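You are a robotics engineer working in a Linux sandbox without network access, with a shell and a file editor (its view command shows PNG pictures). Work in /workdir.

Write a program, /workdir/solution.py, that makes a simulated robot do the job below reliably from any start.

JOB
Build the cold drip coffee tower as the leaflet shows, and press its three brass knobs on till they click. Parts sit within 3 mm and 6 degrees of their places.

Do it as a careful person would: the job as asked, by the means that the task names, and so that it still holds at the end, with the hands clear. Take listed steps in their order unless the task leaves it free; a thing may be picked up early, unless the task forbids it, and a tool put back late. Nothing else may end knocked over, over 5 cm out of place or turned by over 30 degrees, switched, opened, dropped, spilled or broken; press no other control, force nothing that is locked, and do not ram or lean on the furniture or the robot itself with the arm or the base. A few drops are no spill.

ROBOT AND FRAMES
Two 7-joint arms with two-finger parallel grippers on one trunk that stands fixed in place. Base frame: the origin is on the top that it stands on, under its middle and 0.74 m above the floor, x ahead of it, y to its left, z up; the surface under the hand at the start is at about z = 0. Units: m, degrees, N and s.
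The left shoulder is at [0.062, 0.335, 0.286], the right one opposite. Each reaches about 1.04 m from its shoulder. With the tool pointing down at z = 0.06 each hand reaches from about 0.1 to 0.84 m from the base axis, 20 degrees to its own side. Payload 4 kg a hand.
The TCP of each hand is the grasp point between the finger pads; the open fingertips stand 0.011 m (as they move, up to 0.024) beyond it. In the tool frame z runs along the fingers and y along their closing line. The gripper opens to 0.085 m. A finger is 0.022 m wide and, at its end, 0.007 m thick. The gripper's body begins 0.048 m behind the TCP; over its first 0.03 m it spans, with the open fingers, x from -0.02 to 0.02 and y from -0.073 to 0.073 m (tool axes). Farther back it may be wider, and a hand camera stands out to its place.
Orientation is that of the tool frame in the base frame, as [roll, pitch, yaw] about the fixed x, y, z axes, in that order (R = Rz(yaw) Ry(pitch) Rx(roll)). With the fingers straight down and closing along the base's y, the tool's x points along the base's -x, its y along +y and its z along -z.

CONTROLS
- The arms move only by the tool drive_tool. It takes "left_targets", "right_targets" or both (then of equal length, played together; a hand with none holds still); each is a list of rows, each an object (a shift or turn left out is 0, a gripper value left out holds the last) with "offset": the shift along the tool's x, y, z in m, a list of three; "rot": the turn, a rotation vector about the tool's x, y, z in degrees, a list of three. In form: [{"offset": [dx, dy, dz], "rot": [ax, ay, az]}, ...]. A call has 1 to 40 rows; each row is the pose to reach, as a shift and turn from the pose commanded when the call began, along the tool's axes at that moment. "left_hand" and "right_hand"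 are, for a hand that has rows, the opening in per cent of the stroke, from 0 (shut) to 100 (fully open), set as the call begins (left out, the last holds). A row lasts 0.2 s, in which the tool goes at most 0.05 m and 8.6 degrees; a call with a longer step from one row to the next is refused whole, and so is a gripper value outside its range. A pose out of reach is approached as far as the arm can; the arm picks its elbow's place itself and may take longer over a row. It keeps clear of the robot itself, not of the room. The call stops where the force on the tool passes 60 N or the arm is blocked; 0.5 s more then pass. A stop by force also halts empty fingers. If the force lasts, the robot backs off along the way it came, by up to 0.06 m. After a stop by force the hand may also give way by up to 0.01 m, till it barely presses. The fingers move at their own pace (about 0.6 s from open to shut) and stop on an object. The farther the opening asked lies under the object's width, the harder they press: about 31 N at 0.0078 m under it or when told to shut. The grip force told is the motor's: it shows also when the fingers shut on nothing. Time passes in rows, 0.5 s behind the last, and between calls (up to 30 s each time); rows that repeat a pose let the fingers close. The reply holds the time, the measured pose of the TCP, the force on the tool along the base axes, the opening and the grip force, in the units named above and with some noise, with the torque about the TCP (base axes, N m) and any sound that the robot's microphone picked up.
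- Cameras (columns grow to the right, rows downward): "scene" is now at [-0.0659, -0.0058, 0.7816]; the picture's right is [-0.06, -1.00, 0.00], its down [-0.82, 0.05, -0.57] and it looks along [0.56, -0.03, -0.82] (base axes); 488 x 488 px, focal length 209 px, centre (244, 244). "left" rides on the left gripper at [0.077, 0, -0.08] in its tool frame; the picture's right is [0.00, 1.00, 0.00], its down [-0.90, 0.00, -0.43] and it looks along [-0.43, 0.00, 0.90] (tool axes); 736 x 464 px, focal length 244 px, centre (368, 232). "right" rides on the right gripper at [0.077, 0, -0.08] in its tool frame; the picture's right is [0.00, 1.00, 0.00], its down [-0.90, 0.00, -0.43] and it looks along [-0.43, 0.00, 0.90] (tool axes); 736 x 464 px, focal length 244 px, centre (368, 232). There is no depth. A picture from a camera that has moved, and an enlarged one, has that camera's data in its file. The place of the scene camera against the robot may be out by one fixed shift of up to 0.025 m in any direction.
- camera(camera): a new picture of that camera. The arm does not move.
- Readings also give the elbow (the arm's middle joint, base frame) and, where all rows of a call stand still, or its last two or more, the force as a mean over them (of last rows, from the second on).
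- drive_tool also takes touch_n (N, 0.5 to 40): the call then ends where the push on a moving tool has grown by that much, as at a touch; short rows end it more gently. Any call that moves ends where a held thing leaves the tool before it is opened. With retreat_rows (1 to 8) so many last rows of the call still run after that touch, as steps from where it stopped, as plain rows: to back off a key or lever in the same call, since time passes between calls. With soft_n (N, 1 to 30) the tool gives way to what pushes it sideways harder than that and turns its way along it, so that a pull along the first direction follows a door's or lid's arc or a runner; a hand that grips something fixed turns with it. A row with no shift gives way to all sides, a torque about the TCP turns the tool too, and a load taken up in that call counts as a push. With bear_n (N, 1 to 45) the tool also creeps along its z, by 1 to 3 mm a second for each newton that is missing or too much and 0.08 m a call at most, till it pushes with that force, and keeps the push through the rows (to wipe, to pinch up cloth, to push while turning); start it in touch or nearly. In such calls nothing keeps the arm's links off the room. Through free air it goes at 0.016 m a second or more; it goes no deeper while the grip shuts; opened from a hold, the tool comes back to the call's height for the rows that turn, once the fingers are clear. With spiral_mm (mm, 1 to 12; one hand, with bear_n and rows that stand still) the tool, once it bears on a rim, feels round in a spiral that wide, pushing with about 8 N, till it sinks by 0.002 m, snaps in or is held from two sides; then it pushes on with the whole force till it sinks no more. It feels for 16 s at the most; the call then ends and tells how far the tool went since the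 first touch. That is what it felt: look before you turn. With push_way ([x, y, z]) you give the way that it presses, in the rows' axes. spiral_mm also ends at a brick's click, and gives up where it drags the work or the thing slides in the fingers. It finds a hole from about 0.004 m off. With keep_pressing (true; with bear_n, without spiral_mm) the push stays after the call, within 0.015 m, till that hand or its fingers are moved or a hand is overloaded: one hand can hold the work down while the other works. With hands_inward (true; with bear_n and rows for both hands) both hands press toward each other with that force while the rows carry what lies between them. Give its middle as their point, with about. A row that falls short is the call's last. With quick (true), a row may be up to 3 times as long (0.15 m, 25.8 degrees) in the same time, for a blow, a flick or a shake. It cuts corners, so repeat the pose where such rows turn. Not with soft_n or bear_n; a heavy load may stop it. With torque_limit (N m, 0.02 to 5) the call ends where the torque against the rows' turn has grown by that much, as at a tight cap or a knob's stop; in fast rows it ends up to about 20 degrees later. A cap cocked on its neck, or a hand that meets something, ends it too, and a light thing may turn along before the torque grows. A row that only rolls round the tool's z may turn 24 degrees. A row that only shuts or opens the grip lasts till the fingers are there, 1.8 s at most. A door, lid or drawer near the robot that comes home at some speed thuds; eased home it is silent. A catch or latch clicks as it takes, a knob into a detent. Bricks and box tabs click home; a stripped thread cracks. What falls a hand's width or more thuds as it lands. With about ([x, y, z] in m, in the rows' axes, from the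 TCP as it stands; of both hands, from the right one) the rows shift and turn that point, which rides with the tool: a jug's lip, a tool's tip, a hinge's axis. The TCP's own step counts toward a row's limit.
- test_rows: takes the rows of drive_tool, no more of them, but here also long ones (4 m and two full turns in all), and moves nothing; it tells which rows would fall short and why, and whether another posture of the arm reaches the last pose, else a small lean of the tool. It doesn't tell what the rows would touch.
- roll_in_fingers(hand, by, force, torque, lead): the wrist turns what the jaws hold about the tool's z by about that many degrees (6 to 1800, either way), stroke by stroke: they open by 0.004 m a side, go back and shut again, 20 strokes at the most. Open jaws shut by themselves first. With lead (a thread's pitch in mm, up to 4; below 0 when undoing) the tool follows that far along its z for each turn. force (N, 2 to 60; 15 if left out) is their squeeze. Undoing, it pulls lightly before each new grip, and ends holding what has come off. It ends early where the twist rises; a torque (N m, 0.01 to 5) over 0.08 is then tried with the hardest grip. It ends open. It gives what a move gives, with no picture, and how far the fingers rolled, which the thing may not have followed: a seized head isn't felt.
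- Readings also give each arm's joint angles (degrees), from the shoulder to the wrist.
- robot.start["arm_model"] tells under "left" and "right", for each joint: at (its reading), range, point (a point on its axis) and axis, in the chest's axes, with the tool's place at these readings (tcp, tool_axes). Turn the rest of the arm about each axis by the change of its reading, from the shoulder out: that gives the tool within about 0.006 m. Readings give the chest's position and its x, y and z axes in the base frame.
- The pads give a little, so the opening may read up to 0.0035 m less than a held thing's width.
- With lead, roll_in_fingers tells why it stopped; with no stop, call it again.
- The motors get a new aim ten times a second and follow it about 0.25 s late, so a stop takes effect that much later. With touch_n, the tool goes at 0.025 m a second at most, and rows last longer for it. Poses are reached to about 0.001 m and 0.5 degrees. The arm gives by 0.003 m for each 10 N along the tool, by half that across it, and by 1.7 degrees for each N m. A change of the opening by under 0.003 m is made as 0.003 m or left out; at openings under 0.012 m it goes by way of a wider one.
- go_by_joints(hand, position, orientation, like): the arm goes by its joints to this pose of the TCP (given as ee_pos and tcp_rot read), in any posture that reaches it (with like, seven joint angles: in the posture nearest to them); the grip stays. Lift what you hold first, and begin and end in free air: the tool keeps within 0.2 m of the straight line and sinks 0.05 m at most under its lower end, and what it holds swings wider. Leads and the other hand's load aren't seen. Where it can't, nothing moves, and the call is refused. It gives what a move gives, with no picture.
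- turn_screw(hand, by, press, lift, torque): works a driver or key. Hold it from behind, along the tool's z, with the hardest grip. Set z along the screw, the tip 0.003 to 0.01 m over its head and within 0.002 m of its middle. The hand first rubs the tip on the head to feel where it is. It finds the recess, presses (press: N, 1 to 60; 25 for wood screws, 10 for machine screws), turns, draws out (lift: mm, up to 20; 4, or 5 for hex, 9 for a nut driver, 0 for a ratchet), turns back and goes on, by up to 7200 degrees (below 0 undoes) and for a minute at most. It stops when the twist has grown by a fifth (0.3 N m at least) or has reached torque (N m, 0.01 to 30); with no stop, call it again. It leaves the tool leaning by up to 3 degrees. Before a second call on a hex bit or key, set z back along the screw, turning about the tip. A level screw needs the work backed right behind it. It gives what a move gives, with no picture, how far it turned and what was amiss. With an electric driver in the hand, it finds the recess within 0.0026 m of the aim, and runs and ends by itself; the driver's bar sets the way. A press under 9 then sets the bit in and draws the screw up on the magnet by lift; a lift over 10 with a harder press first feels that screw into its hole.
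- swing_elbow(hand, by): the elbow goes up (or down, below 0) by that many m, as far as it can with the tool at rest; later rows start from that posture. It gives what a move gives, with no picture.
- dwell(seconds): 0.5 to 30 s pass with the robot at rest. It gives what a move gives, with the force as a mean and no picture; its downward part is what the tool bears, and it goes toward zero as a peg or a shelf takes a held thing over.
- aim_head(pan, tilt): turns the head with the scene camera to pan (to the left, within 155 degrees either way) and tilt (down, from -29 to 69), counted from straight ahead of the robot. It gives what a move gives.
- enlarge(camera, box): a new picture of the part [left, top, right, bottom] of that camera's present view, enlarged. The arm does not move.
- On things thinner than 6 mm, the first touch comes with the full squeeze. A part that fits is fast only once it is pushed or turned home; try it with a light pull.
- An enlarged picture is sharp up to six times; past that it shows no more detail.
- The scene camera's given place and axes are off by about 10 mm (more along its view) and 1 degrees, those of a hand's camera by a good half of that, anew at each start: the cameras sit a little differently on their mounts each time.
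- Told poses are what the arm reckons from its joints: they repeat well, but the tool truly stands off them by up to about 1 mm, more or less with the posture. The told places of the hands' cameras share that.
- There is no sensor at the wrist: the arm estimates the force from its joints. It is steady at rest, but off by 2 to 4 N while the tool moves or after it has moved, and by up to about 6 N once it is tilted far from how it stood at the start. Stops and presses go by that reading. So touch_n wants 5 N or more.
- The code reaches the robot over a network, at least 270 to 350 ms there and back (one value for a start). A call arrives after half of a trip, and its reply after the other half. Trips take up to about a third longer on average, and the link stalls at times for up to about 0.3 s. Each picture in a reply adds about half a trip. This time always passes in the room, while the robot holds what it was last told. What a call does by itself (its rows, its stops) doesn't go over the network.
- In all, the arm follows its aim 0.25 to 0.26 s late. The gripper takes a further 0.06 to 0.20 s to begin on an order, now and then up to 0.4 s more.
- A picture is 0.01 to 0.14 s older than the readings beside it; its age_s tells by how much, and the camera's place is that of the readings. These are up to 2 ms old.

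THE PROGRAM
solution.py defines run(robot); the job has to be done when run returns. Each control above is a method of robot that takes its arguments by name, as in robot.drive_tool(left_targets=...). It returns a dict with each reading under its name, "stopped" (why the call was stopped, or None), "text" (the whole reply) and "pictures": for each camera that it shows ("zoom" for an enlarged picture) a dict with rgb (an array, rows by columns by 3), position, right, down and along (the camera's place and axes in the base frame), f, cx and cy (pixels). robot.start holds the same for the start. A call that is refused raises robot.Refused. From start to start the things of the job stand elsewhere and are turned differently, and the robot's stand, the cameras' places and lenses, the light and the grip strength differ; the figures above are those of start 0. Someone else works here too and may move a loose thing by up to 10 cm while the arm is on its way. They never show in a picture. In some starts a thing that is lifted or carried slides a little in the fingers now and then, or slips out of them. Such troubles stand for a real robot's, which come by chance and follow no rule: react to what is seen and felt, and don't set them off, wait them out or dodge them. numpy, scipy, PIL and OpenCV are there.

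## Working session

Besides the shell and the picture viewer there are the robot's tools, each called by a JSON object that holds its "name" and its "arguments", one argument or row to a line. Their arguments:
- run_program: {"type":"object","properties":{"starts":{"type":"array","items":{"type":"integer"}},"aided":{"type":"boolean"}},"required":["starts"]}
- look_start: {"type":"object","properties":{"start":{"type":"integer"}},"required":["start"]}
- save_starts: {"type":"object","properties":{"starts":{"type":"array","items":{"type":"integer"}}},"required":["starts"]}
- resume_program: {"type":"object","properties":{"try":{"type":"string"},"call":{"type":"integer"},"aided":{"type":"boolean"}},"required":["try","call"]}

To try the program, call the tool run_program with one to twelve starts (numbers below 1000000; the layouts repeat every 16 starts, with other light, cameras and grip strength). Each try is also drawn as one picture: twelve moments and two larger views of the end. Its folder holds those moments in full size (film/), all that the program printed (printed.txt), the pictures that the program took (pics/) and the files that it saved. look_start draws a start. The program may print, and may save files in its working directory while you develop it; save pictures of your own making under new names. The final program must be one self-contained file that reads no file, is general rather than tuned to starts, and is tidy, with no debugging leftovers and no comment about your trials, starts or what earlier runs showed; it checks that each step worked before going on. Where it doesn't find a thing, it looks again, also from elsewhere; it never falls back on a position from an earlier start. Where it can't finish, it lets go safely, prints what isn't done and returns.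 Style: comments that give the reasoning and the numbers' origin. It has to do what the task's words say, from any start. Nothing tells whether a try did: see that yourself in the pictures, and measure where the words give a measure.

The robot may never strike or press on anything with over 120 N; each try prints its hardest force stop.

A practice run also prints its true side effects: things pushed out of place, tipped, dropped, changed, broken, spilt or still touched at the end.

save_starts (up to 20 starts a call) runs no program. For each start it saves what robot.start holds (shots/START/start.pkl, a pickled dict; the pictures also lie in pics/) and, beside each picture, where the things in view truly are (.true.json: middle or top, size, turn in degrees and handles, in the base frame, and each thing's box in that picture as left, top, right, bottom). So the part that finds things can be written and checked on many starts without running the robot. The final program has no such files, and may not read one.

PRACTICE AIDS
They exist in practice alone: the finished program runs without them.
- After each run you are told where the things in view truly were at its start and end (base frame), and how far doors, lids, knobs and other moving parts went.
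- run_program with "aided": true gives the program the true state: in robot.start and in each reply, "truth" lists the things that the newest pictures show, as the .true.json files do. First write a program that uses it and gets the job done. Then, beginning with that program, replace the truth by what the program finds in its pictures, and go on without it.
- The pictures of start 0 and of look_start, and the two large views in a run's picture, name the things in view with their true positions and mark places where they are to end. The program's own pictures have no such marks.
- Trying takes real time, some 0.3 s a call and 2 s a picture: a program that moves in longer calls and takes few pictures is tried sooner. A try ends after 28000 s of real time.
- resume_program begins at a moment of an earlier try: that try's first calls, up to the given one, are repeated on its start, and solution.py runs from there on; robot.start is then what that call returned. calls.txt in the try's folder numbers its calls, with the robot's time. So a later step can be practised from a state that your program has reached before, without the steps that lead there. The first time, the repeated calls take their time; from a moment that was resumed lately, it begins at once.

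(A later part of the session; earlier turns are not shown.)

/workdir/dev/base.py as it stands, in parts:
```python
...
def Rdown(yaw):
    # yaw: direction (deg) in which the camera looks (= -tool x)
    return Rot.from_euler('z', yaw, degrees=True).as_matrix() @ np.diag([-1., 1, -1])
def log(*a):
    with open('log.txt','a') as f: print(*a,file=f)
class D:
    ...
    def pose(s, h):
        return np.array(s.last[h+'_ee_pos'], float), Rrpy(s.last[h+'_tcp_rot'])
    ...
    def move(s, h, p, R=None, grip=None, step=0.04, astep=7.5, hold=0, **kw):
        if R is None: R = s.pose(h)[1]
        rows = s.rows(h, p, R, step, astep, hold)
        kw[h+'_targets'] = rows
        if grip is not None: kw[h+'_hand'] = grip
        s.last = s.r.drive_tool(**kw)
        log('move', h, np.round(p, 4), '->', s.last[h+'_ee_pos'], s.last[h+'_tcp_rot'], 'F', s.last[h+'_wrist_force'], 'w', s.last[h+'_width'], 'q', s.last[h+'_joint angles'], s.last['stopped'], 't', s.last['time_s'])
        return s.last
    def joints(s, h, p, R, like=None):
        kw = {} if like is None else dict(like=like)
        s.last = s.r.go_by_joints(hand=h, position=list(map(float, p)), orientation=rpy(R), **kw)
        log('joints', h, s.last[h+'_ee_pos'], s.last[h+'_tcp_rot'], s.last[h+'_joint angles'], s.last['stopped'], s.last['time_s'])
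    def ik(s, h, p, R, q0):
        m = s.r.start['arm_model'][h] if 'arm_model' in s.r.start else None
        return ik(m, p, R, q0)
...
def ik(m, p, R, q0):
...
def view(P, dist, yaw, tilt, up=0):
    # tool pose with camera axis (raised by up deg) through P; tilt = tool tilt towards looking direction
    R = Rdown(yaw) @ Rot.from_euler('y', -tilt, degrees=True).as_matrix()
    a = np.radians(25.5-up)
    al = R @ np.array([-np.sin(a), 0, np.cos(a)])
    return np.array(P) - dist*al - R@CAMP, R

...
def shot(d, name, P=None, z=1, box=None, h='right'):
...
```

View /workdir/pics/m1.png

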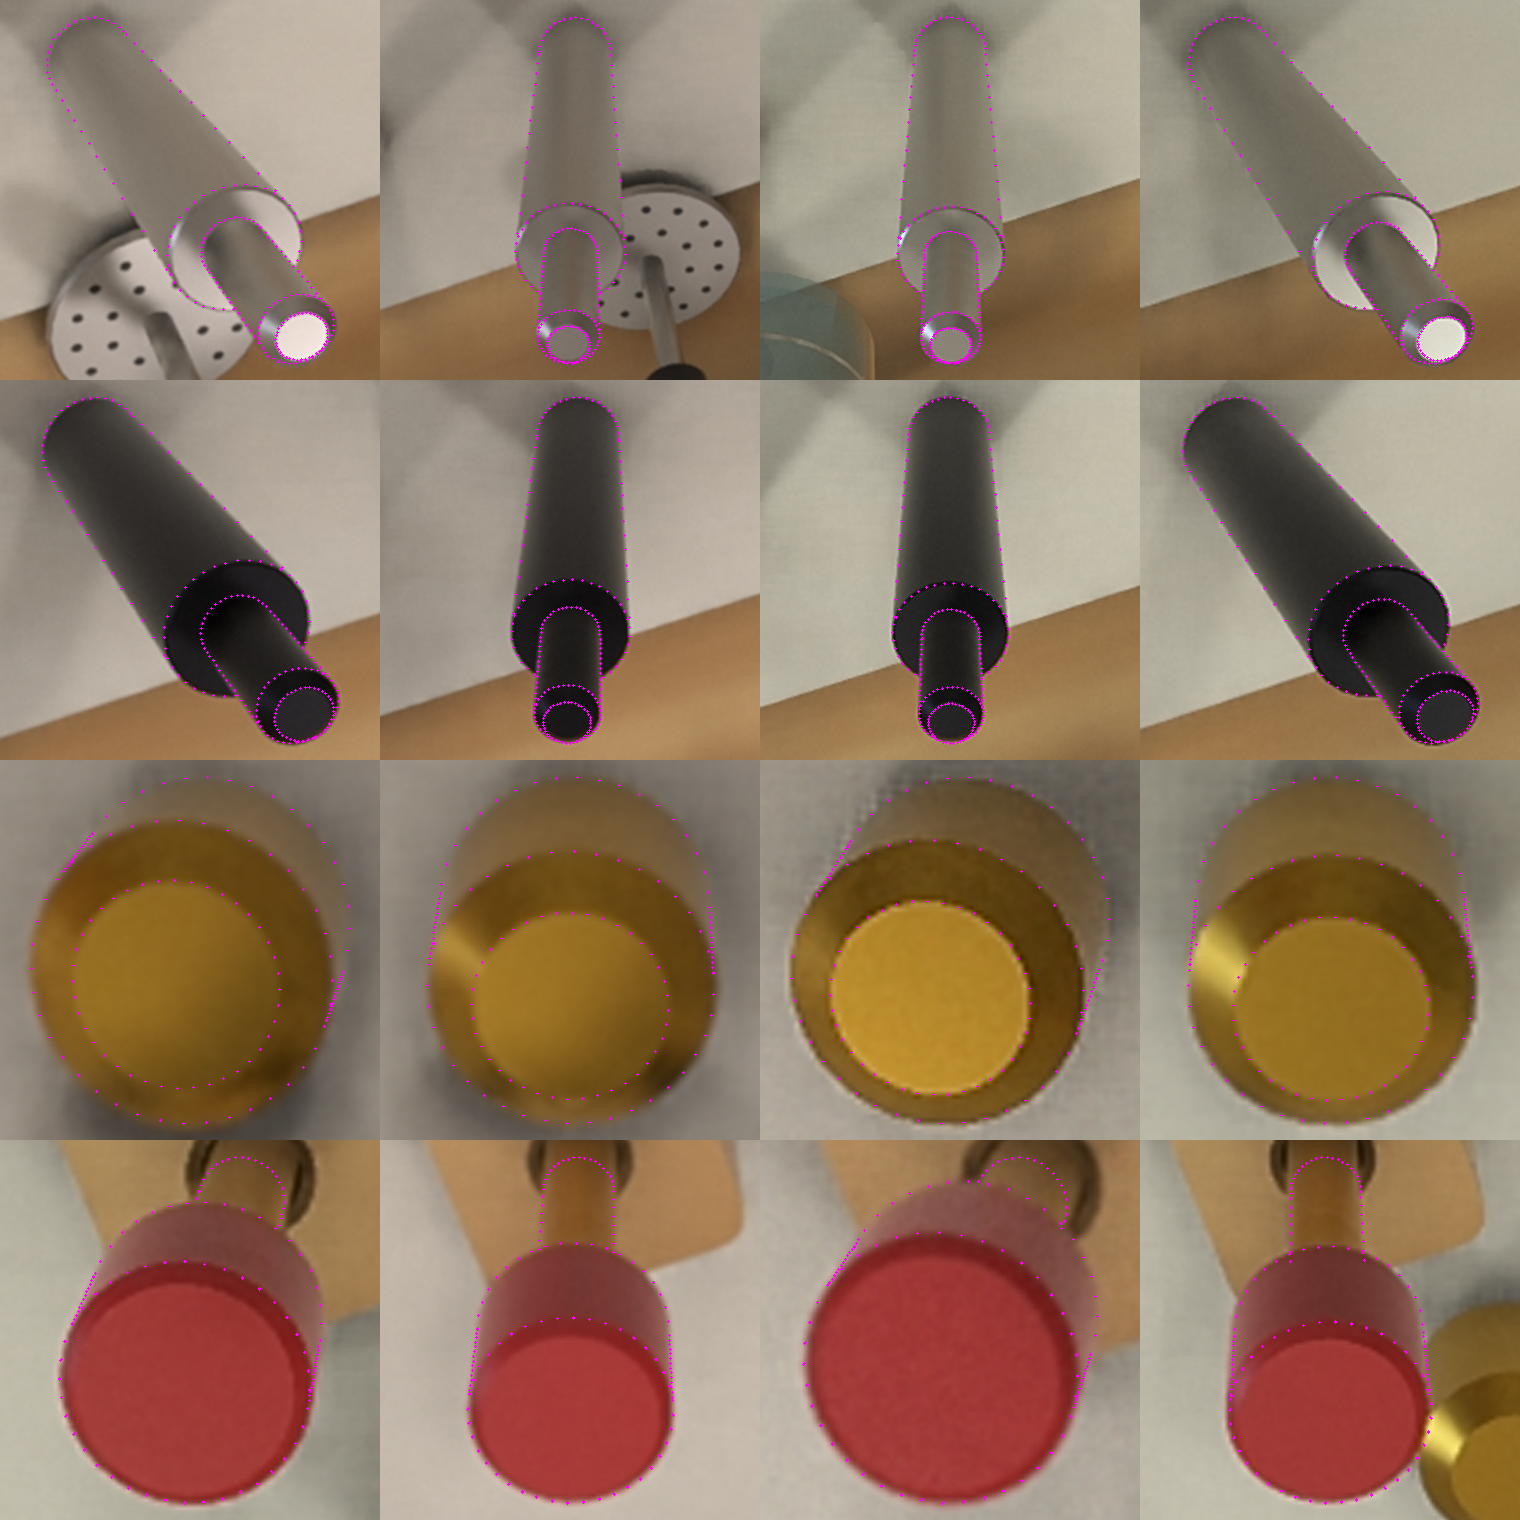

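View /workdir/pics/m2.png

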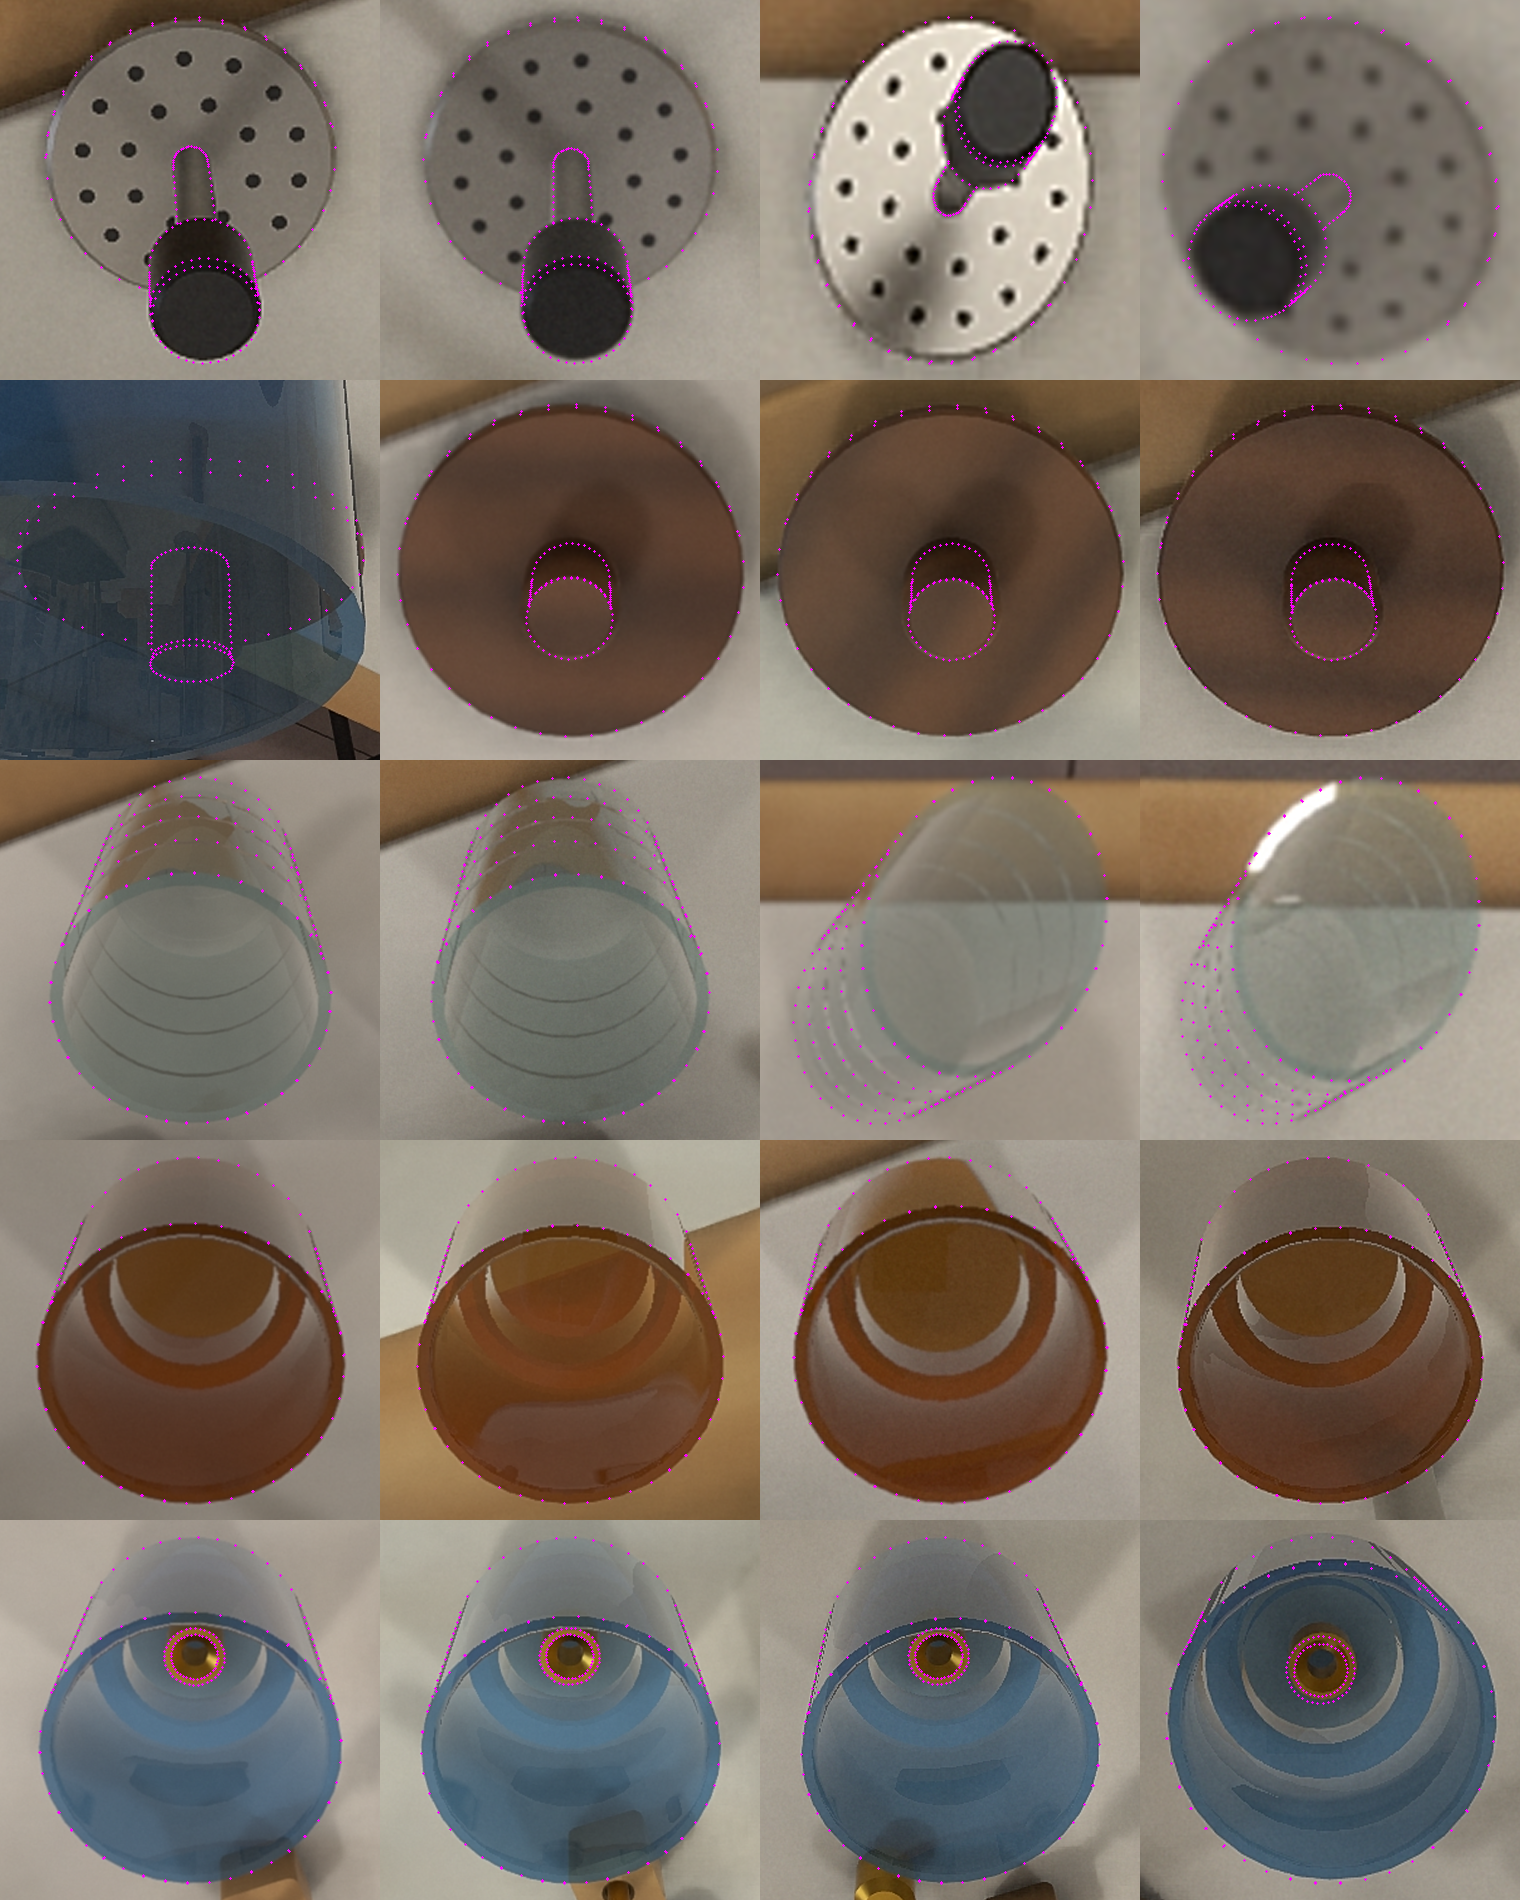

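```bash
cd /workdir; cat > dev/e3.py <<'E'
def run(robot):
    d = D(robot)
    T = robot.start['truth']
    u = np.array([-1,1,0])/2**.5; v = np.array([-1,-1,0])/2**.5
    nd = [t for t in T if t['name']=='valve needle'][0]['centre']
    B = np.array(nd) + [0.1017,-0.0962,0]; B[2] = 0.028
    pl = d.pose('left')[0]
    d.move('left', [0.28, 0.56, 0.36])
    pr = d.pose('right')[0]
    d.move('right', [pr[0], pr[1], 0.38])
    R = Rdown(135)
    q, e = d.ik('right', [0.45,-0.25,0.38], R, [10,30,0,80,0,70,-50])
    d.joints('right', [0.45,-0.25,0.38], R, like=q.tolist())
    pickle.dump(robot.camera(camera='scene')['pictures']['scene'], open('scene.pkl','wb'))
    for i,(yaw,z) in enumerate(((105,0.18),(195,0.18),(285,0.18))):
        p = B.copy(); p[2]=z
        d.move('right', p, Rdown(yaw), hold=1)
        shot(d, f'cal{i}', B, 2.3)
    for i,(a,b) in enumerate(((0,-.04),(-0.22,-.04),(-.26,.12),(0,.12),(.26,.12),(.22,-.04))):
        p = B + a*u + b*v; p[2]=0.34
        r=np.linalg.norm(p[:2]-[.06,-.33])
        if r>0.61: p[:2]=[.06,-.33]+(p[:2]-[.06,-.33])*0.61/r
        d.move('right', p, Rdown(225), hold=1)
        shot(d, f'survey{i}', box=[145,0,591,281])
E
cat dev/base.py dev/e3.py > solution.py
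```

```text
(no output)
```

{"name": "run_program", "arguments": {
  "starts": [16,1,3,4,5,22,7,8,10,11,30,15],
  "aided": true
}}

```text
start 16: the program ran to its end; ended at 41 s after 22 calls; force stops 0; side effects: none; picture: runs/008_start16/film.png
truly, at the start (base frame, m): long post middle [0.626, -0.364, 0.071], turned 135.0 degrees; short post middle [0.322, -0.06, 0.061], turned 135.0 degrees; long post middle [0.587, -0.325, 0.071], turned 135.0 degrees; short post middle [0.283, -0.021, 0.061], turned 135.0 degrees; long post middle [0.548, -0.286, 0.071], turned 135.0 degrees; short post middle [0.244, 0.018, 0.061], turned 135.0 degrees; tower shelf middle [0.755, -0.334, 0.027], turned 135.0 degrees; tower shelf middle [0.271, 0.151, 0.027], turned 135.0 degrees; coffee beaker middle [0.454, -0.278, 0.047], turned -99.0 degrees; amber grounds cup middle [0.59, -0.242, 0.039], turned 109.0 degrees; spreader sieve middle [0.656, -0.028, 0.037], turned 55.0 degrees; blue water bowl middle [0.481, 0.064, 0.046], turned 135.0 degrees; valve needle middle [0.407, -0.003, 0.045], turned 135.0 degrees; bowl lid middle [0.463, 0.163, 0.022], turned 111.0 degrees; brass knob middle [0.404, 0.044, 0.018], turned -45.0 degrees; brass knob middle [0.342, -0.098, 0.018], turned 107.0 degrees
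truly, at the end (base frame, m): long post middle [0.626, -0.364, 0.071], turned 135.0 degrees; short post middle [0.322, -0.06, 0.061], turned 135.0 degrees; long post middle [0.587, -0.325, 0.071], turned 135.0 degrees; short post middle [0.283, -0.021, 0.061], turned 135.0 degrees; long post middle [0.548, -0.286, 0.071], turned 135.0 degrees; short post middle [0.244, 0.018, 0.061], turned 135.0 degrees; tower shelf middle [0.755, -0.334, 0.027], turned 135.0 degrees; tower shelf middle [0.271, 0.151, 0.027], turned 135.0 degrees; coffee beaker middle [0.454, -0.278, 0.047], turned -99.0 degrees; amber grounds cup middle [0.59, -0.242, 0.039], turned 109.0 degrees; spreader sieve middle [0.656, -0.028, 0.037], turned 55.0 degrees; blue water bowl middle [0.481, 0.064, 0.046], turned 135.0 degrees; valve needle middle [0.407, -0.003, 0.045], turned 135.0 degrees; bowl lid middle [0.463, 0.163, 0.022], turned 111.0 degrees; brass knob middle [0.404, 0.044, 0.018], turned -45.0 degrees; brass knob middle [0.342, -0.098, 0.018], turned 107.0 degrees

start 1: the program ran to its end; ended at 48 s after 22 calls; force stops 0; side effects: none; picture: runs/008_start1/film.png
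truly, at the start (base frame, m): long post middle [0.555, -0.293, 0.071], turned 135.0 degrees; short post middle [0.251, 0.011, 0.061], turned 135.0 degrees; long post middle [0.516, -0.254, 0.071], turned 135.0 degrees; short post middle [0.212, 0.05, 0.061], turned 135.0 degrees; long post middle [0.477, -0.216, 0.071], turned 135.0 degrees; short post middle [0.173, 0.088, 0.061], turned 135.0 degrees; tower shelf middle [0.685, -0.263, 0.027], turned 135.0 degrees; tower shelf middle [0.2, 0.221, 0.027], turned 135.0 degrees; coffee beaker middle [0.578, -0.002, 0.05], turned 14.0 degrees; amber grounds cup middle [0.552, -0.157, 0.039], turned 132.0 degrees; spreader sieve middle [0.686, -0.041, 0.037], turned 60.0 degrees; blue water bowl middle [0.41, 0.134, 0.046], turned 135.0 degrees; valve needle middle [0.336, 0.067, 0.045], turned 135.0 degrees; bowl lid middle [0.523, 0.091, 0.022], turned 161.0 degrees; brass knob middle [0.296, 0.116, 0.018], turned 30.0 degrees; brass knob middle [0.323, 0.022, 0.018], turned -179.0 degrees
truly, at the end (base frame, m): long post middle [0.555, -0.293, 0.071], turned 135.0 degrees; short post middle [0.251, 0.011, 0.061], turned 135.0 degrees; long post middle [0.516, -0.254, 0.071], turned 135.0 degrees; short post middle [0.212, 0.05, 0.061], turned 135.0 degrees; long post middle [0.477, -0.216, 0.071], turned 135.0 degrees; short post middle [0.173, 0.088, 0.061], turned 135.0 degrees; tower shelf middle [0.685, -0.263, 0.027], turned 135.0 degrees; tower shelf middle [0.2, 0.221, 0.027], turned 135.0 degrees; coffee beaker middle [0.578, -0.002, 0.05], turned 14.0 degrees; amber grounds cup middle [0.552, -0.157, 0.039], turned 132.0 degrees; spreader sieve middle [0.686, -0.041, 0.037], turned 60.0 degrees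; blue water bowl middle [0.41, 0.134, 0.046], turned 135.0 degrees; valve needle middle [0.336, 0.067, 0.045], turned 135.0 degrees; bowl lid middle [0.523, 0.091, 0.022], turned 161.0 degrees; brass knob middle [0.296, 0.116, 0.018], turned 30.0 degrees; brass knob middle [0.323, 0.022, 0.018], turned -179.0 degrees

start 3: the program ran to its end; ended at 44 s after 22 calls; force stops 0; side effects: none; picture: runs/008_start3/film.png
truly, at the start (base frame, m): long post middle [0.626, -0.364, 0.071], turned 135.0 degrees; short post middle [0.322, -0.06, 0.061], turned 135.0 degrees; long post middle [0.587, -0.325, 0.071], turned 135.0 degrees; short post middle [0.283, -0.021, 0.061], turned 135.0 degrees; long post middle [0.548, -0.286, 0.071], turned 135.0 degrees; short post middle [0.244, 0.018, 0.061], turned 135.0 degrees; tower shelf middle [0.755, -0.334, 0.027], turned 135.0 degrees; tower shelf middle [0.271, 0.151, 0.027], turned 135.0 degrees; coffee beaker middle [0.443, -0.228, 0.05], turned 103.0 degrees; amber grounds cup middle [0.804, -0.201, 0.039], turned 8.0 degrees; spreader sieve middle [0.572, -0.218, 0.037], turned 11.0 degrees; blue water bowl middle [0.481, 0.064, 0.046], turned 135.0 degrees; valve needle middle [0.407, -0.003, 0.045], turned 135.0 degrees; bowl lid middle [0.363, 0.211, 0.022], turned 8.0 degrees; brass knob middle [0.315, 0.018, 0.018], turned 9.0 degrees; brass knob middle [0.356, -0.026, 0.018], turned 101.0 degrees
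truly, at the end (base frame, m): long post middle [0.626, -0.364, 0.071], turned 135.0 degrees; short post middle [0.322, -0.06, 0.061], turned 135.0 degrees; long post middle [0.587, -0.325, 0.071], turned 135.0 degrees; short post middle [0.283, -0.021, 0.061], turned 135.0 degrees; long post middle [0.548, -0.286, 0.071], turned 135.0 degrees; short post middle [0.244, 0.018, 0.061], turned 135.0 degrees; tower shelf middle [0.755, -0.334, 0.027], turned 135.0 degrees; tower shelf middle [0.271, 0.151, 0.027], turned 135.0 degrees; coffee beaker middle [0.443, -0.228, 0.05], turned 103.0 degrees; amber grounds cup middle [0.804, -0.201, 0.039], turned 8.0 degrees; spreader sieve middle [0.572, -0.218, 0.037], turned 11.0 degrees; blue water bowl middle [0.481, 0.064, 0.046], turned 135.0 degrees; valve needle middle [0.407, -0.003, 0.045], turned 135.0 degrees; bowl lid middle [0.363, 0.211, 0.022], turned 8.0 degrees; brass knob middle [0.315, 0.018, 0.018], turned 9.0 degrees; brass knob middle [0.356, -0.026, 0.018], turned 101.0 degrees

start 4: the program ran to its end; ended at 42 s after 22 calls; force stops 0; side effects: none; picture: runs/008_start4/film.png
truly, at the start (base frame, m): long post middle [0.626, -0.364, 0.071], turned 135.0 degrees; short post middle [0.322, -0.06, 0.061], turned 135.0 degrees; long post middle [0.587, -0.325, 0.071], turned 135.0 degrees; short post middle [0.283, -0.021, 0.061], turned 135.0 degrees; long post middle [0.548, -0.286, 0.071], turned 135.0 degrees; short post middle [0.244, 0.018, 0.061], turned 135.0 degrees; tower shelf middle [0.755, -0.334, 0.027], turned 135.0 degrees; tower shelf middle [0.271, 0.151, 0.027], turned 135.0 degrees; coffee beaker middle [0.752, -0.194, 0.05], turned 138.0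 degrees; amber grounds cup middle [0.651, -0.027, 0.039], turned -111.0 degrees; spreader sieve middle [0.615, -0.262, 0.037], turned -74.0 degrees; blue water bowl middle [0.427, 0.085, 0.046], turned -35.0 degrees; valve needle middle [0.407, -0.003, 0.045], turned 135.0 degrees; bowl lid middle [0.449, 0.19, 0.022], turned -20.0 degrees; brass knob middle [0.378, -0.114, 0.018], turned -9.0 degrees; brass knob middle [0.375, -0.018, 0.018], turned 90.0 degrees
truly, at the end (base frame, m): long post middle [0.626, -0.364, 0.071], turned 135.0 degrees; short post middle [0.322, -0.06, 0.061], turned 135.0 degrees; long post middle [0.587, -0.325, 0.071], turned 135.0 degrees; short post middle [0.283, -0.021, 0.061], turned 135.0 degrees; long post middle [0.548, -0.286, 0.071], turned 135.0 degrees; short post middle [0.244, 0.018, 0.061], turned 135.0 degrees; tower shelf middle [0.755, -0.334, 0.027], turned 135.0 degrees; tower shelf middle [0.271, 0.151, 0.027], turned 135.0 degrees; coffee beaker middle [0.752, -0.194, 0.05], turned 138.0 degrees; amber grounds cup middle [0.651, -0.027, 0.039], turned -111.0 degrees; spreader sieve middle [0.615, -0.262, 0.037], turned -74.0 degrees; blue water bowl middle [0.427, 0.085, 0.046], turned -35.0 degrees; valve needle middle [0.407, -0.003, 0.045], turned 135.0 degrees; bowl lid middle [0.449, 0.19, 0.022], turned -20.0 degrees; brass knob middle [0.293, 0.049, 0.018], turned 31.0 degrees; brass knob middle [0.378, -0.114, 0.018], turned -9.0 degrees

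start 5: the program ran to its end; ended at 41 s after 22 calls; force stops 0; side effects: none; picture: runs/008_start5/film.png
truly, at the start (base frame, m): long post middle [0.626, -0.364, 0.071], turned 135.0 degrees; short post middle [0.322, -0.06, 0.061], turned 135.0 degrees; long post middle [0.587, -0.325, 0.071], turned 135.0 degrees; short post middle [0.283, -0.021, 0.061], turned 135.0 degrees; long post middle [0.548, -0.286, 0.071], turned 135.0 degrees; short post middle [0.244, 0.018, 0.061], turned 135.0 degrees; tower shelf middle [0.755, -0.334, 0.027], turned 135.0 degrees; tower shelf middle [0.271, 0.151, 0.027], turned 135.0 degrees; coffee beaker middle [0.662, -0.177, 0.05], turned 32.0 degrees; amber grounds cup middle [0.802, -0.211, 0.039], turned -155.0 degrees; spreader sieve middle [0.453, -0.243, 0.037], turned -90.0 degrees; blue water bowl middle [0.44, 0.108, 0.046], turned -156.0 degrees; valve needle middle [0.407, -0.003, 0.045], turned 135.0 degrees; bowl lid middle [0.37, -0.168, 0.022], turned -86.0 degrees; brass knob middle [0.477, 0.016, 0.018], turned -6.0 degrees; brass knob middle [0.35, 0.097, 0.018], turned 94.0 degrees
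truly, at the end (base frame, m): long post middle [0.626, -0.364, 0.071], turned 135.0 degrees; short post middle [0.322, -0.06, 0.061], turned 135.0 degrees; long post middle [0.587, -0.325, 0.071], turned 135.0 degrees; short post middle [0.283, -0.021, 0.061], turned 135.0 degrees; long post middle [0.548, -0.286, 0.071], turned 135.0 degrees; short post middle [0.244, 0.018, 0.061], turned 135.0 degrees; tower shelf middle [0.755, -0.334, 0.027], turned 135.0 degrees; tower shelf middle [0.271, 0.151, 0.027], turned 135.0 degrees; coffee beaker middle [0.662, -0.177, 0.05], turned 32.0 degrees; amber grounds cup middle [0.802, -0.211, 0.039], turned -155.0 degrees; spreader sieve middle [0.453, -0.243, 0.037], turned -90.0 degrees; blue water bowl middle [0.44, 0.108, 0.046], turned -156.0 degrees; valve needle middle [0.407, -0.003, 0.045], turned 135.0 degrees; bowl lid middle [0.37, -0.168, 0.022], turned -86.0 degrees; brass knob middle [0.477, 0.016, 0.018], turned -6.0 degrees; brass knob middle [0.35, 0.097, 0.018], turned 94.0 degrees

start 22: the program ran to its end; ended at 45 s after 22 calls; force stops 0; side effects: none; picture: runs/008_start22/film.png
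truly, at the start (base frame, m): long post middle [0.59, -0.329, 0.071], turned 135.0 degrees; short post middle [0.286, -0.025, 0.061], turned 135.0 degrees; long post middle [0.552, -0.29, 0.071], turned 135.0 degrees; short post middle [0.247, 0.014, 0.061], turned 135.0 degrees; long post middle [0.513, -0.251, 0.071], turned 135.0 degrees; short post middle [0.209, 0.053, 0.061], turned 135.0 degrees; tower shelf middle [0.72, -0.298, 0.027], turned 135.0 degrees; tower shelf middle [0.235, 0.186, 0.027], turned 135.0 degrees; coffee beaker middle [0.492, -0.326, 0.046], turned -49.0 degrees; amber grounds cup middle [0.428, -0.224, 0.039], turned 0.0 degrees; spreader sieve middle [0.643, 0.023, 0.035], turned -119.0 degrees; blue water bowl middle [0.428, 0.074, 0.046], turned -94.0 degrees; valve needle middle [0.371, 0.032, 0.045], turned 135.0 degrees; bowl lid middle [0.533, 0.109, 0.022], turned 174.0 degrees; brass knob middle [0.35, 0.002, 0.018], turned 149.0 degrees; brass knob middle [0.399, 0.144, 0.018], turned -152.0 degrees
truly, at the end (base frame, m): long post middle [0.59, -0.329, 0.071], turned 135.0 degrees; short post middle [0.286, -0.025, 0.061], turned 135.0 degrees; long post middle [0.552, -0.29, 0.071], turned 135.0 degrees; short post middle [0.247, 0.014, 0.061], turned 135.0 degrees; long post middle [0.513, -0.251, 0.071], turned 135.0 degrees; short post middle [0.209, 0.053, 0.061], turned 135.0 degrees; tower shelf middle [0.72, -0.298, 0.027], turned 135.0 degrees; tower shelf middle [0.235, 0.186, 0.027], turned 135.0 degrees; coffee beaker middle [0.492, -0.326, 0.046], turned -49.0 degrees; amber grounds cup middle [0.428, -0.224, 0.039], turned 0.0 degrees; spreader sieve middle [0.643, 0.023, 0.035], turned -119.0 degrees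; blue water bowl middle [0.428, 0.074, 0.046], turned -94.0 degrees; valve needle middle [0.371, 0.032, 0.045], turned 135.0 degrees; bowl lid middle [0.533, 0.109, 0.022], turned 174.0 degrees; brass knob middle [0.35, 0.002, 0.018], turned 149.0 degrees; brass knob middle [0.399, 0.144, 0.018], turned -152.0 degrees

start 7: the program ran to its end; ended at 46 s after 22 calls; force stops 0; side effects: none; picture: runs/008_start7/film.png
truly, at the start (base frame, m): long post middle [0.626, -0.364, 0.071], turned 135.0 degrees; short post middle [0.322, -0.06, 0.061], turned 135.0 degrees; long post middle [0.587, -0.325, 0.071], turned 135.0 degrees; short post middle [0.283, -0.021, 0.061], turned 135.0 degrees; long post middle [0.548, -0.286, 0.071], turned 135.0 degrees; short post middle [0.244, 0.018, 0.061], turned 135.0 degrees; tower shelf middle [0.755, -0.334, 0.027], turned 135.0 degrees; tower shelf middle [0.271, 0.151, 0.027], turned 135.0 degrees; coffee beaker middle [0.673, -0.054, 0.05], turned -176.0 degrees; amber grounds cup middle [0.617, -0.195, 0.039], turned 52.0 degrees; spreader sieve middle [0.432, -0.262, 0.033], turned 57.0 degrees; blue water bowl middle [0.421, 0.067, 0.046], turned -102.0 degrees; valve needle middle [0.407, -0.003, 0.045], turned 135.0 degrees; bowl lid middle [0.37, 0.203, 0.022], turned 62.0 degrees; brass knob middle [0.301, 0.055, 0.018], turned 124.0 degrees; brass knob middle [0.359, 0.113, 0.018], turned -180.0 degrees
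truly, at the end (base frame, m): long post middle [0.626, -0.364, 0.071], turned 135.0 degrees; short post middle [0.322, -0.06, 0.061], turned 135.0 degrees; long post middle [0.587, -0.325, 0.071], turned 135.0 degrees; short post middle [0.283, -0.021, 0.061], turned 135.0 degrees; long post middle [0.548, -0.286, 0.071], turned 135.0 degrees; short post middle [0.244, 0.018, 0.061], turned 135.0 degrees; tower shelf middle [0.755, -0.334, 0.027], turned 135.0 degrees; tower shelf middle [0.271, 0.151, 0.027], turned 135.0 degrees; coffee beaker middle [0.673, -0.054, 0.05], turned -176.0 degrees; amber grounds cup middle [0.617, -0.195, 0.039], turned 52.0 degrees; spreader sieve middle [0.432, -0.262, 0.033], turned 57.0 degrees; blue water bowl middle [0.421, 0.067, 0.046], turned -102.0 degrees; valve needle middle [0.407, -0.003, 0.045], turned 135.0 degrees; bowl lid middle [0.37, 0.203, 0.022], turned 62.0 degrees; brass knob middle [0.301, 0.055, 0.018], turned 124.0 degrees; brass knob middle [0.359, 0.113, 0.018], turned -180.0 degrees

start 8: the program ran to its end; ended at 42 s after 22 calls; force stops 0; side effects: none; picture: runs/008_start8/film.png
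truly, at the start (base frame, m): long post middle [0.591, -0.399, 0.071], turned 135.0 degrees; short post middle [0.286, -0.095, 0.061], turned 135.0 degrees; long post middle [0.552, -0.361, 0.071], turned 135.0 degrees; short post middle [0.247, -0.057, 0.061], turned 135.0 degrees; long post middle [0.513, -0.322, 0.071], turned 135.0 degrees; short post middle [0.209, -0.018, 0.061], turned 135.0 degrees; tower shelf middle [0.72, -0.369, 0.027], turned 135.0 degrees; tower shelf middle [0.235, 0.115, 0.027], turned 135.0 degrees; coffee beaker middle [0.598, -0.124, 0.05], turned -130.0 degrees; amber grounds cup middle [0.639, -0.199, 0.039], turned 41.0 degrees; spreader sieve middle [0.752, -0.261, 0.037], turned 64.0 degrees; blue water bowl middle [0.445, 0.028, 0.046], turned 135.0 degrees; valve needle middle [0.371, -0.039, 0.045], turned 135.0 degrees; bowl lid middle [0.389, 0.092, 0.022], turned 135.0 degrees; brass knob middle [0.369, 0.013, 0.018], turned -175.0 degrees; cold drip tower leaflet middle [0.404, -0.555, 0.133], turned 124.0 degrees
truly, at the end (base frame, m): long post middle [0.591, -0.399, 0.071], turned 135.0 degrees; short post middle [0.286, -0.095, 0.061], turned 135.0 degrees; long post middle [0.552, -0.361, 0.071], turned 135.0 degrees; short post middle [0.247, -0.057, 0.061], turned 135.0 degrees; long post middle [0.513, -0.322, 0.071], turned 135.0 degrees; short post middle [0.209, -0.018, 0.061], turned 135.0 degrees; tower shelf middle [0.72, -0.369, 0.027], turned 135.0 degrees; tower shelf middle [0.235, 0.115, 0.027], turned 135.0 degrees; coffee beaker middle [0.598, -0.124, 0.05], turned -130.0 degrees; amber grounds cup middle [0.639, -0.199, 0.039], turned 41.0 degrees; spreader sieve middle [0.752, -0.261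, 0.037], turned 64.0 degrees; blue water bowl middle [0.445, 0.028, 0.046], turned 135.0 degrees; valve needle middle [0.371, -0.039, 0.045], turned 135.0 degrees; bowl lid middle [0.389, 0.092, 0.022], turned 135.0 degrees; brass knob middle [0.296, 0.011, 0.018], turned 112.0 degrees; brass knob middle [0.326, -0.026, 0.018], turned -85.0 degrees

start 10: the program ran to its end; ended at 45 s after 22 calls; force stops 0; side effects: none; picture: runs/008_start10/film.png
truly, at the start (base frame, m): long post middle [0.555, -0.364, 0.071], turned 135.0 degrees; short post middle [0.251, -0.06, 0.061], turned 135.0 degrees; long post middle [0.516, -0.325, 0.071], turned 135.0 degrees; short post middle [0.212, -0.021, 0.061], turned 135.0 degrees; long post middle [0.477, -0.286, 0.071], turned 135.0 degrees; short post middle [0.173, 0.018, 0.061], turned 135.0 degrees; tower shelf middle [0.685, -0.334, 0.027], turned 135.0 degrees; tower shelf middle [0.2, 0.151, 0.027], turned 135.0 degrees; coffee beaker middle [0.621, -0.093, 0.05], turned -54.0 degrees; amber grounds cup middle [0.74, -0.179, 0.039], turned -84.0 degrees; spreader sieve middle [0.495, -0.391, 0.034], turned -5.0 degrees; blue water bowl middle [0.41, 0.064, 0.046], turned 135.0 degrees; valve needle middle [0.336, -0.003, 0.045], turned 135.0 degrees; bowl lid middle [0.353, -0.194, 0.022], turned 166.0 degrees; brass knob middle [0.275, -0.028, 0.018], turned -49.0 degrees; brass knob middle [0.269, 0.083, 0.018], turned 173.0 degrees
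truly, at the end (base frame, m): long post middle [0.555, -0.364, 0.071], turned 135.0 degrees; short post middle [0.251, -0.06, 0.061], turned 135.0 degrees; long post middle [0.516, -0.325, 0.071], turned 135.0 degrees; short post middle [0.212, -0.021, 0.061], turned 135.0 degrees; long post middle [0.477, -0.286, 0.071], turned 135.0 degrees; short post middle [0.173, 0.018, 0.061], turned 135.0 degrees; tower shelf middle [0.685, -0.334, 0.027], turned 135.0 degrees; tower shelf middle [0.2, 0.151, 0.027], turned 135.0 degrees; coffee beaker middle [0.621, -0.093, 0.05], turned -54.0 degrees; amber grounds cup middle [0.74, -0.179, 0.039], turned -84.0 degrees; spreader sieve middle [0.495, -0.391, 0.034], turned -5.0 degrees; blue water bowl middle [0.41, 0.064, 0.046], turned 135.0 degrees; valve needle middle [0.336, -0.003, 0.045], turned 135.0 degrees; bowl lid middle [0.353, -0.194, 0.022], turned 166.0 degrees; brass knob middle [0.275, -0.028, 0.018], turned -49.0 degrees; brass knob middle [0.269, 0.083, 0.018], turned 173.0 degrees

start 11: the program ran to its end; ended at 44 s after 22 calls; force stops 0; side effects: none; picture: runs/008_start11/film.png
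truly, at the start (base frame, m): long post middle [0.626, -0.364, 0.071], turned 135.0 degrees; short post middle [0.322, -0.06, 0.061], turned 135.0 degrees; long post middle [0.587, -0.325, 0.071], turned 135.0 degrees; short post middle [0.283, -0.021, 0.061], turned 135.0 degrees; long post middle [0.548, -0.286, 0.071], turned 135.0 degrees; short post middle [0.244, 0.018, 0.061], turned 135.0 degrees; tower shelf middle [0.755, -0.334, 0.027], turned 135.0 degrees; tower shelf middle [0.271, 0.151, 0.027], turned 135.0 degrees; coffee beaker middle [0.663, -0.08, 0.05], turned 111.0 degrees; amber grounds cup middle [0.814, -0.189, 0.039], turned -170.0 degrees; spreader sieve middle [0.447, -0.229, 0.037], turned -58.0 degrees; blue water bowl middle [0.443, 0.057, 0.046], turned -154.0 degrees; valve needle middle [0.407, -0.003, 0.045], turned 135.0 degrees; bowl lid middle [0.383, 0.232, 0.022], turned 27.0 degrees; brass knob middle [0.509, 0.011, 0.018], turned -39.0 degrees; brass knob middle [0.319, -0.011, 0.018], turned 172.0 degrees
truly, at the end (base frame, m): long post middle [0.626, -0.364, 0.071], turned 135.0 degrees; short post middle [0.322, -0.06, 0.061], turned 135.0 degrees; long post middle [0.587, -0.325, 0.071], turned 135.0 degrees; short post middle [0.283, -0.021, 0.061], turned 135.0 degrees; long post middle [0.548, -0.286, 0.071], turned 135.0 degrees; short post middle [0.244, 0.018, 0.061], turned 135.0 degrees; tower shelf middle [0.755, -0.334, 0.027], turned 135.0 degrees; tower shelf middle [0.271, 0.151, 0.027], turned 135.0 degrees; coffee beaker middle [0.663, -0.08, 0.05], turned 111.0 degrees; amber grounds cup middle [0.814, -0.189, 0.039], turned -170.0 degrees; spreader sieve middle [0.447, -0.229, 0.037], turned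 -58.0 degrees; blue water bowl middle [0.443, 0.057, 0.046], turned -154.0 degrees; valve needle middle [0.407, -0.003, 0.045], turned 135.0 degrees; bowl lid middle [0.383, 0.232, 0.022], turned 27.0 degrees; brass knob middle [0.509, 0.011, 0.018], turned -39.0 degrees; brass knob middle [0.319, -0.011, 0.018], turned 172.0 degrees

start 30: the program ran to its end; ended at 40 s after 22 calls; force stops 0; side effects: none; picture: runs/008_start30/film.png
truly, at the start (base frame, m): long post middle [0.591, -0.399, 0.071], turned 135.0 degrees; short post middle [0.286, -0.095, 0.061], turned 135.0 degrees; long post middle [0.552, -0.361, 0.071], turned 135.0 degrees; short post middle [0.247, -0.057, 0.061], turned 135.0 degrees; long post middle [0.513, -0.322, 0.071], turned 135.0 degrees; short post middle [0.209, -0.018, 0.061], turned 135.0 degrees; tower shelf middle [0.72, -0.369, 0.027], turned 135.0 degrees; tower shelf middle [0.235, 0.115, 0.027], turned 135.0 degrees; coffee beaker middle [0.653, -0.112, 0.05], turned 9.0 degrees; amber grounds cup middle [0.645, -0.219, 0.039], turned 39.0 degrees; spreader sieve middle [0.545, -0.442, 0.033], turned 57.0 degrees; blue water bowl middle [0.434, 0.013, 0.046], turned 144.0 degrees; valve needle middle [0.371, -0.039, 0.045], turned 135.0 degrees; bowl lid middle [0.385, 0.153, 0.022], turned -65.0 degrees; brass knob middle [0.266, -0.023, 0.018], turned -8.0 degrees; brass knob middle [0.29, 0.031, 0.018], turned -91.0 degrees
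truly, at the end (base frame, m): long post middle [0.591, -0.399, 0.071], turned 135.0 degrees; short post middle [0.286, -0.095, 0.061], turned 135.0 degrees; long post middle [0.552, -0.361, 0.071], turned 135.0 degrees; short post middle [0.247, -0.057, 0.061], turned 135.0 degrees; long post middle [0.513, -0.322, 0.071], turned 135.0 degrees; short post middle [0.209, -0.018, 0.061], turned 135.0 degrees; tower shelf middle [0.72, -0.369, 0.027], turned 135.0 degrees; tower shelf middle [0.235, 0.115, 0.027], turned 135.0 degrees; coffee beaker middle [0.653, -0.112, 0.05], turned 9.0 degrees; amber grounds cup middle [0.645, -0.219, 0.039], turned 39.0 degrees; spreader sieve middle [0.545, -0.442, 0.033], turned 57.0 degrees; blue water bowl middle [0.434, 0.013, 0.046], turned 144.0 degrees; valve needle middle [0.371, -0.039, 0.045], turned 135.0 degrees; bowl lid middle [0.385, 0.153, 0.022], turned -65.0 degrees; brass knob middle [0.266, -0.023, 0.018], turned -8.0 degrees; brass knob middle [0.29, 0.031, 0.018], turned -91.0 degrees

start 15: the program ran to its end; ended at 43 s after 22 calls; force stops 0; side effects: none; picture: runs/008_start15/film.png
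truly, at the start (base frame, m): long post middle [0.626, -0.364, 0.071], turned 135.0 degrees; short post middle [0.322, -0.06, 0.061], turned 135.0 degrees; long post middle [0.587, -0.325, 0.071], turned 135.0 degrees; short post middle [0.283, -0.021, 0.061], turned 135.0 degrees; long post middle [0.548, -0.286, 0.071], turned 135.0 degrees; short post middle [0.244, 0.018, 0.061], turned 135.0 degrees; tower shelf middle [0.755, -0.334, 0.027], turned 135.0 degrees; tower shelf middle [0.271, 0.151, 0.027], turned 135.0 degrees; coffee beaker middle [0.704, -0.056, 0.05], turned -2.0 degrees; amber grounds cup middle [0.459, -0.245, 0.039], turned -168.0 degrees; spreader sieve middle [0.815, -0.165, 0.037], turned 77.0 degrees; blue water bowl middle [0.481, 0.064, 0.046], turned 135.0 degrees; valve needle middle [0.407, -0.003, 0.045], turned 135.0 degrees; bowl lid middle [0.604, 0.017, 0.022], turned -151.0 degrees; brass knob middle [0.395, 0.04, 0.018], turned -159.0 degrees; brass knob middle [0.445, -0.008, 0.018], turned 61.0 degrees
truly, at the end (base frame, m): long post middle [0.626, -0.364, 0.071], turned 135.0 degrees; short post middle [0.322, -0.06, 0.061], turned 135.0 degrees; long post middle [0.587, -0.325, 0.071], turned 135.0 degrees; short post middle [0.283, -0.021, 0.061], turned 135.0 degrees; long post middle [0.548, -0.286, 0.071], turned 135.0 degrees; short post middle [0.244, 0.018, 0.061], turned 135.0 degrees; tower shelf middle [0.755, -0.334, 0.027], turned 135.0 degrees; tower shelf middle [0.271, 0.151, 0.027], turned 135.0 degrees; coffee beaker middle [0.704, -0.056, 0.05], turned -2.0 degrees; amber grounds cup middle [0.459, -0.245, 0.039], turned -168.0 degrees; spreader sieve middle [0.815, -0.165, 0.037], turned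 77.0 degrees; blue water bowl middle [0.481, 0.064, 0.046], turned 135.0 degrees; valve needle middle [0.407, -0.003, 0.045], turned 135.0 degrees; bowl lid middle [0.604, 0.017, 0.022], turned -151.0 degrees; brass knob middle [0.395, 0.04, 0.018], turned -159.0 degrees; brass knob middle [0.445, -0.008, 0.018], turned 61.0 degrees
```

```bash
cd /workdir; ls runs | tr '\n' ' '
```

```text
002_start1 003_start0 004_start0 005_start0 006_start0 007_start0 007_start14 007_start2 007_start6 008_start1 008_start10 008_start11 008_start15 008_start16 008_start22 008_start3 008_start30 008_start4 008_start5 008_start7 008_start8 
```

```bash
cd /workdir
cat >> dev/base.py <<'E'
class Tr(D):
    def __init__(s, robot):
        D.__init__(s, robot); s.cmd = s.pose('right')
    def go(s, p, R=None, step=0.04, astep=7.5, hold=0, grip=None, tag='', **kw):
        p0, R0 = s.cmd
        if R is None: R = R0
        d = R0.T @ (np.array(p) - p0); rv = Rot.from_matrix(R0.T @ R).as_rotvec(degrees=True)
        n = max(1, int(np.ceil(max(np.linalg.norm(d)/step, np.linalg.norm(rv)/astep))))
        rows = [dict(offset=(d*i/n).tolist(), rot=(rv*i/n).tolist()) for i in range(1, n+1)]
        if grip is not None: kw['right_hand'] = grip
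        t0 = s.last['time_s']
        s.last = s.r.drive_tool(right_targets=rows+[rows[-1]]*hold, **kw)
        s.cmd = (np.array(p, float), R)
        pm, Rm = s.pose('right')
        log(tag, np.round(p,4), 'err', ((pm-p)*1000).round(1), Rot.from_matrix(Rm@R.T).as_rotvec(degrees=True).round(2), 'F', s.last['right_wrist_force'], 'w', s.last['right_width'], s.last['right_grip_force'], s.last['stopped'], round(s.last['time_s']-t0,1), [l for l in s.last['text'].split('\n') if not l.startswith(('left','right','chest','head','time','truth'))])
        if s.last['stopped']: s.cmd = (pm, R)
        return s.last
E
cat > dev/e4.py <<'E'
def run(robot):
    d = Tr(robot)
    R=Rdown(200)
    d.go([0.42,-0.05,0.30],R)
    d.go([0.42,-0.05,0.30],R)
    for x in (1,2,3,2,1,0): d.go([0.42+x/1000,-0.05,0.30],R)
    d.go([0.42,-0.05,0.25],R); d.go([0.42,-0.05,0.25],R,hold=3)
    d.go([0.42,-0.05,0.30],R,step=0.01)
    # gripper photos
    d.go([0.42,0.0,0.25],Rdown(180))
    d.move('left',[0.30,0.50,0.33],Rdown(30))
    p,RR=view([0.42,0,0.31],0.36,-60,55)
    try:
        d.joints('left',p,RR)
        for k,(yaw,g) in enumerate(((210,100),(120,100),(120,35))):
            d.go([0.42,0,0.25],Rdown(yaw),grip=g,hold=2)
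            r=robot.enlarge(camera='left',box=[184,60,552,292]); pickle.dump(dict(pic=r['pictures']['zoom'],p=d.pose('right')[0],R=d.pose('right')[1]),open(f'grip{k}.pkl','wb'))
    except robot.Refused as e: log('refused',e)
    O=np.array([0.5086,-0.0993]); u = np.array([-1,1])/2**.5; v = np.array([-1,-1])/2**.5
    for i,(c,pin,off) in enumerate((((0.548,-0.286),O+0.046*v,0),((0.587,-0.325),O+0.048*u-0.004*v,0.002),((0.626,-0.364),O-0.048*u-0.004*v,0.004))):
        R=Rdown(135)
        d.go([*d.cmd[0][:2],0.30]); d.go([*c,0.30],R,grip=42); d.go([*c,0.112],hold=1,tag='down'); d.go([*c,0.112],grip=0,hold=3,tag='shut')
        d.go([*c,0.27],tag='lift')
        pin=pin+off*u
        d.go([*pin,0.27]); d.go([*pin,0.104+0.043+0.03],hold=1)
        shot(d,f'hand{i}',box=[200,195,536,407])
        d.go([*pin,0.104+0.043+0.003],tag='near')
        d.go([*pin,0.104+0.028-0.003],step=0.002,touch_n=8,tag='insert')
        if d.pose('right')[0][2]>0.136:
            p=d.pose('right')[0]
            d.go(p,hold=4,bear_n=10,spiral_mm=5,tag='spiral'); d.cmd=d.pose('right')
        log([t for t in d.last['truth'] if t['name']=='long post'])
        d.go(d.cmd[0],grip=42,hold=2,tag='open')
        d.go([*d.cmd[0][:2],0.20],tag='up')
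        r=shot(d,f'after{i}',[*O,0.13],2)
        log([t for t in r['truth'] if t['name']=='long post'])
E
cat dev/base.py dev/e4.py > solution.py
```

```text
(no output)
```

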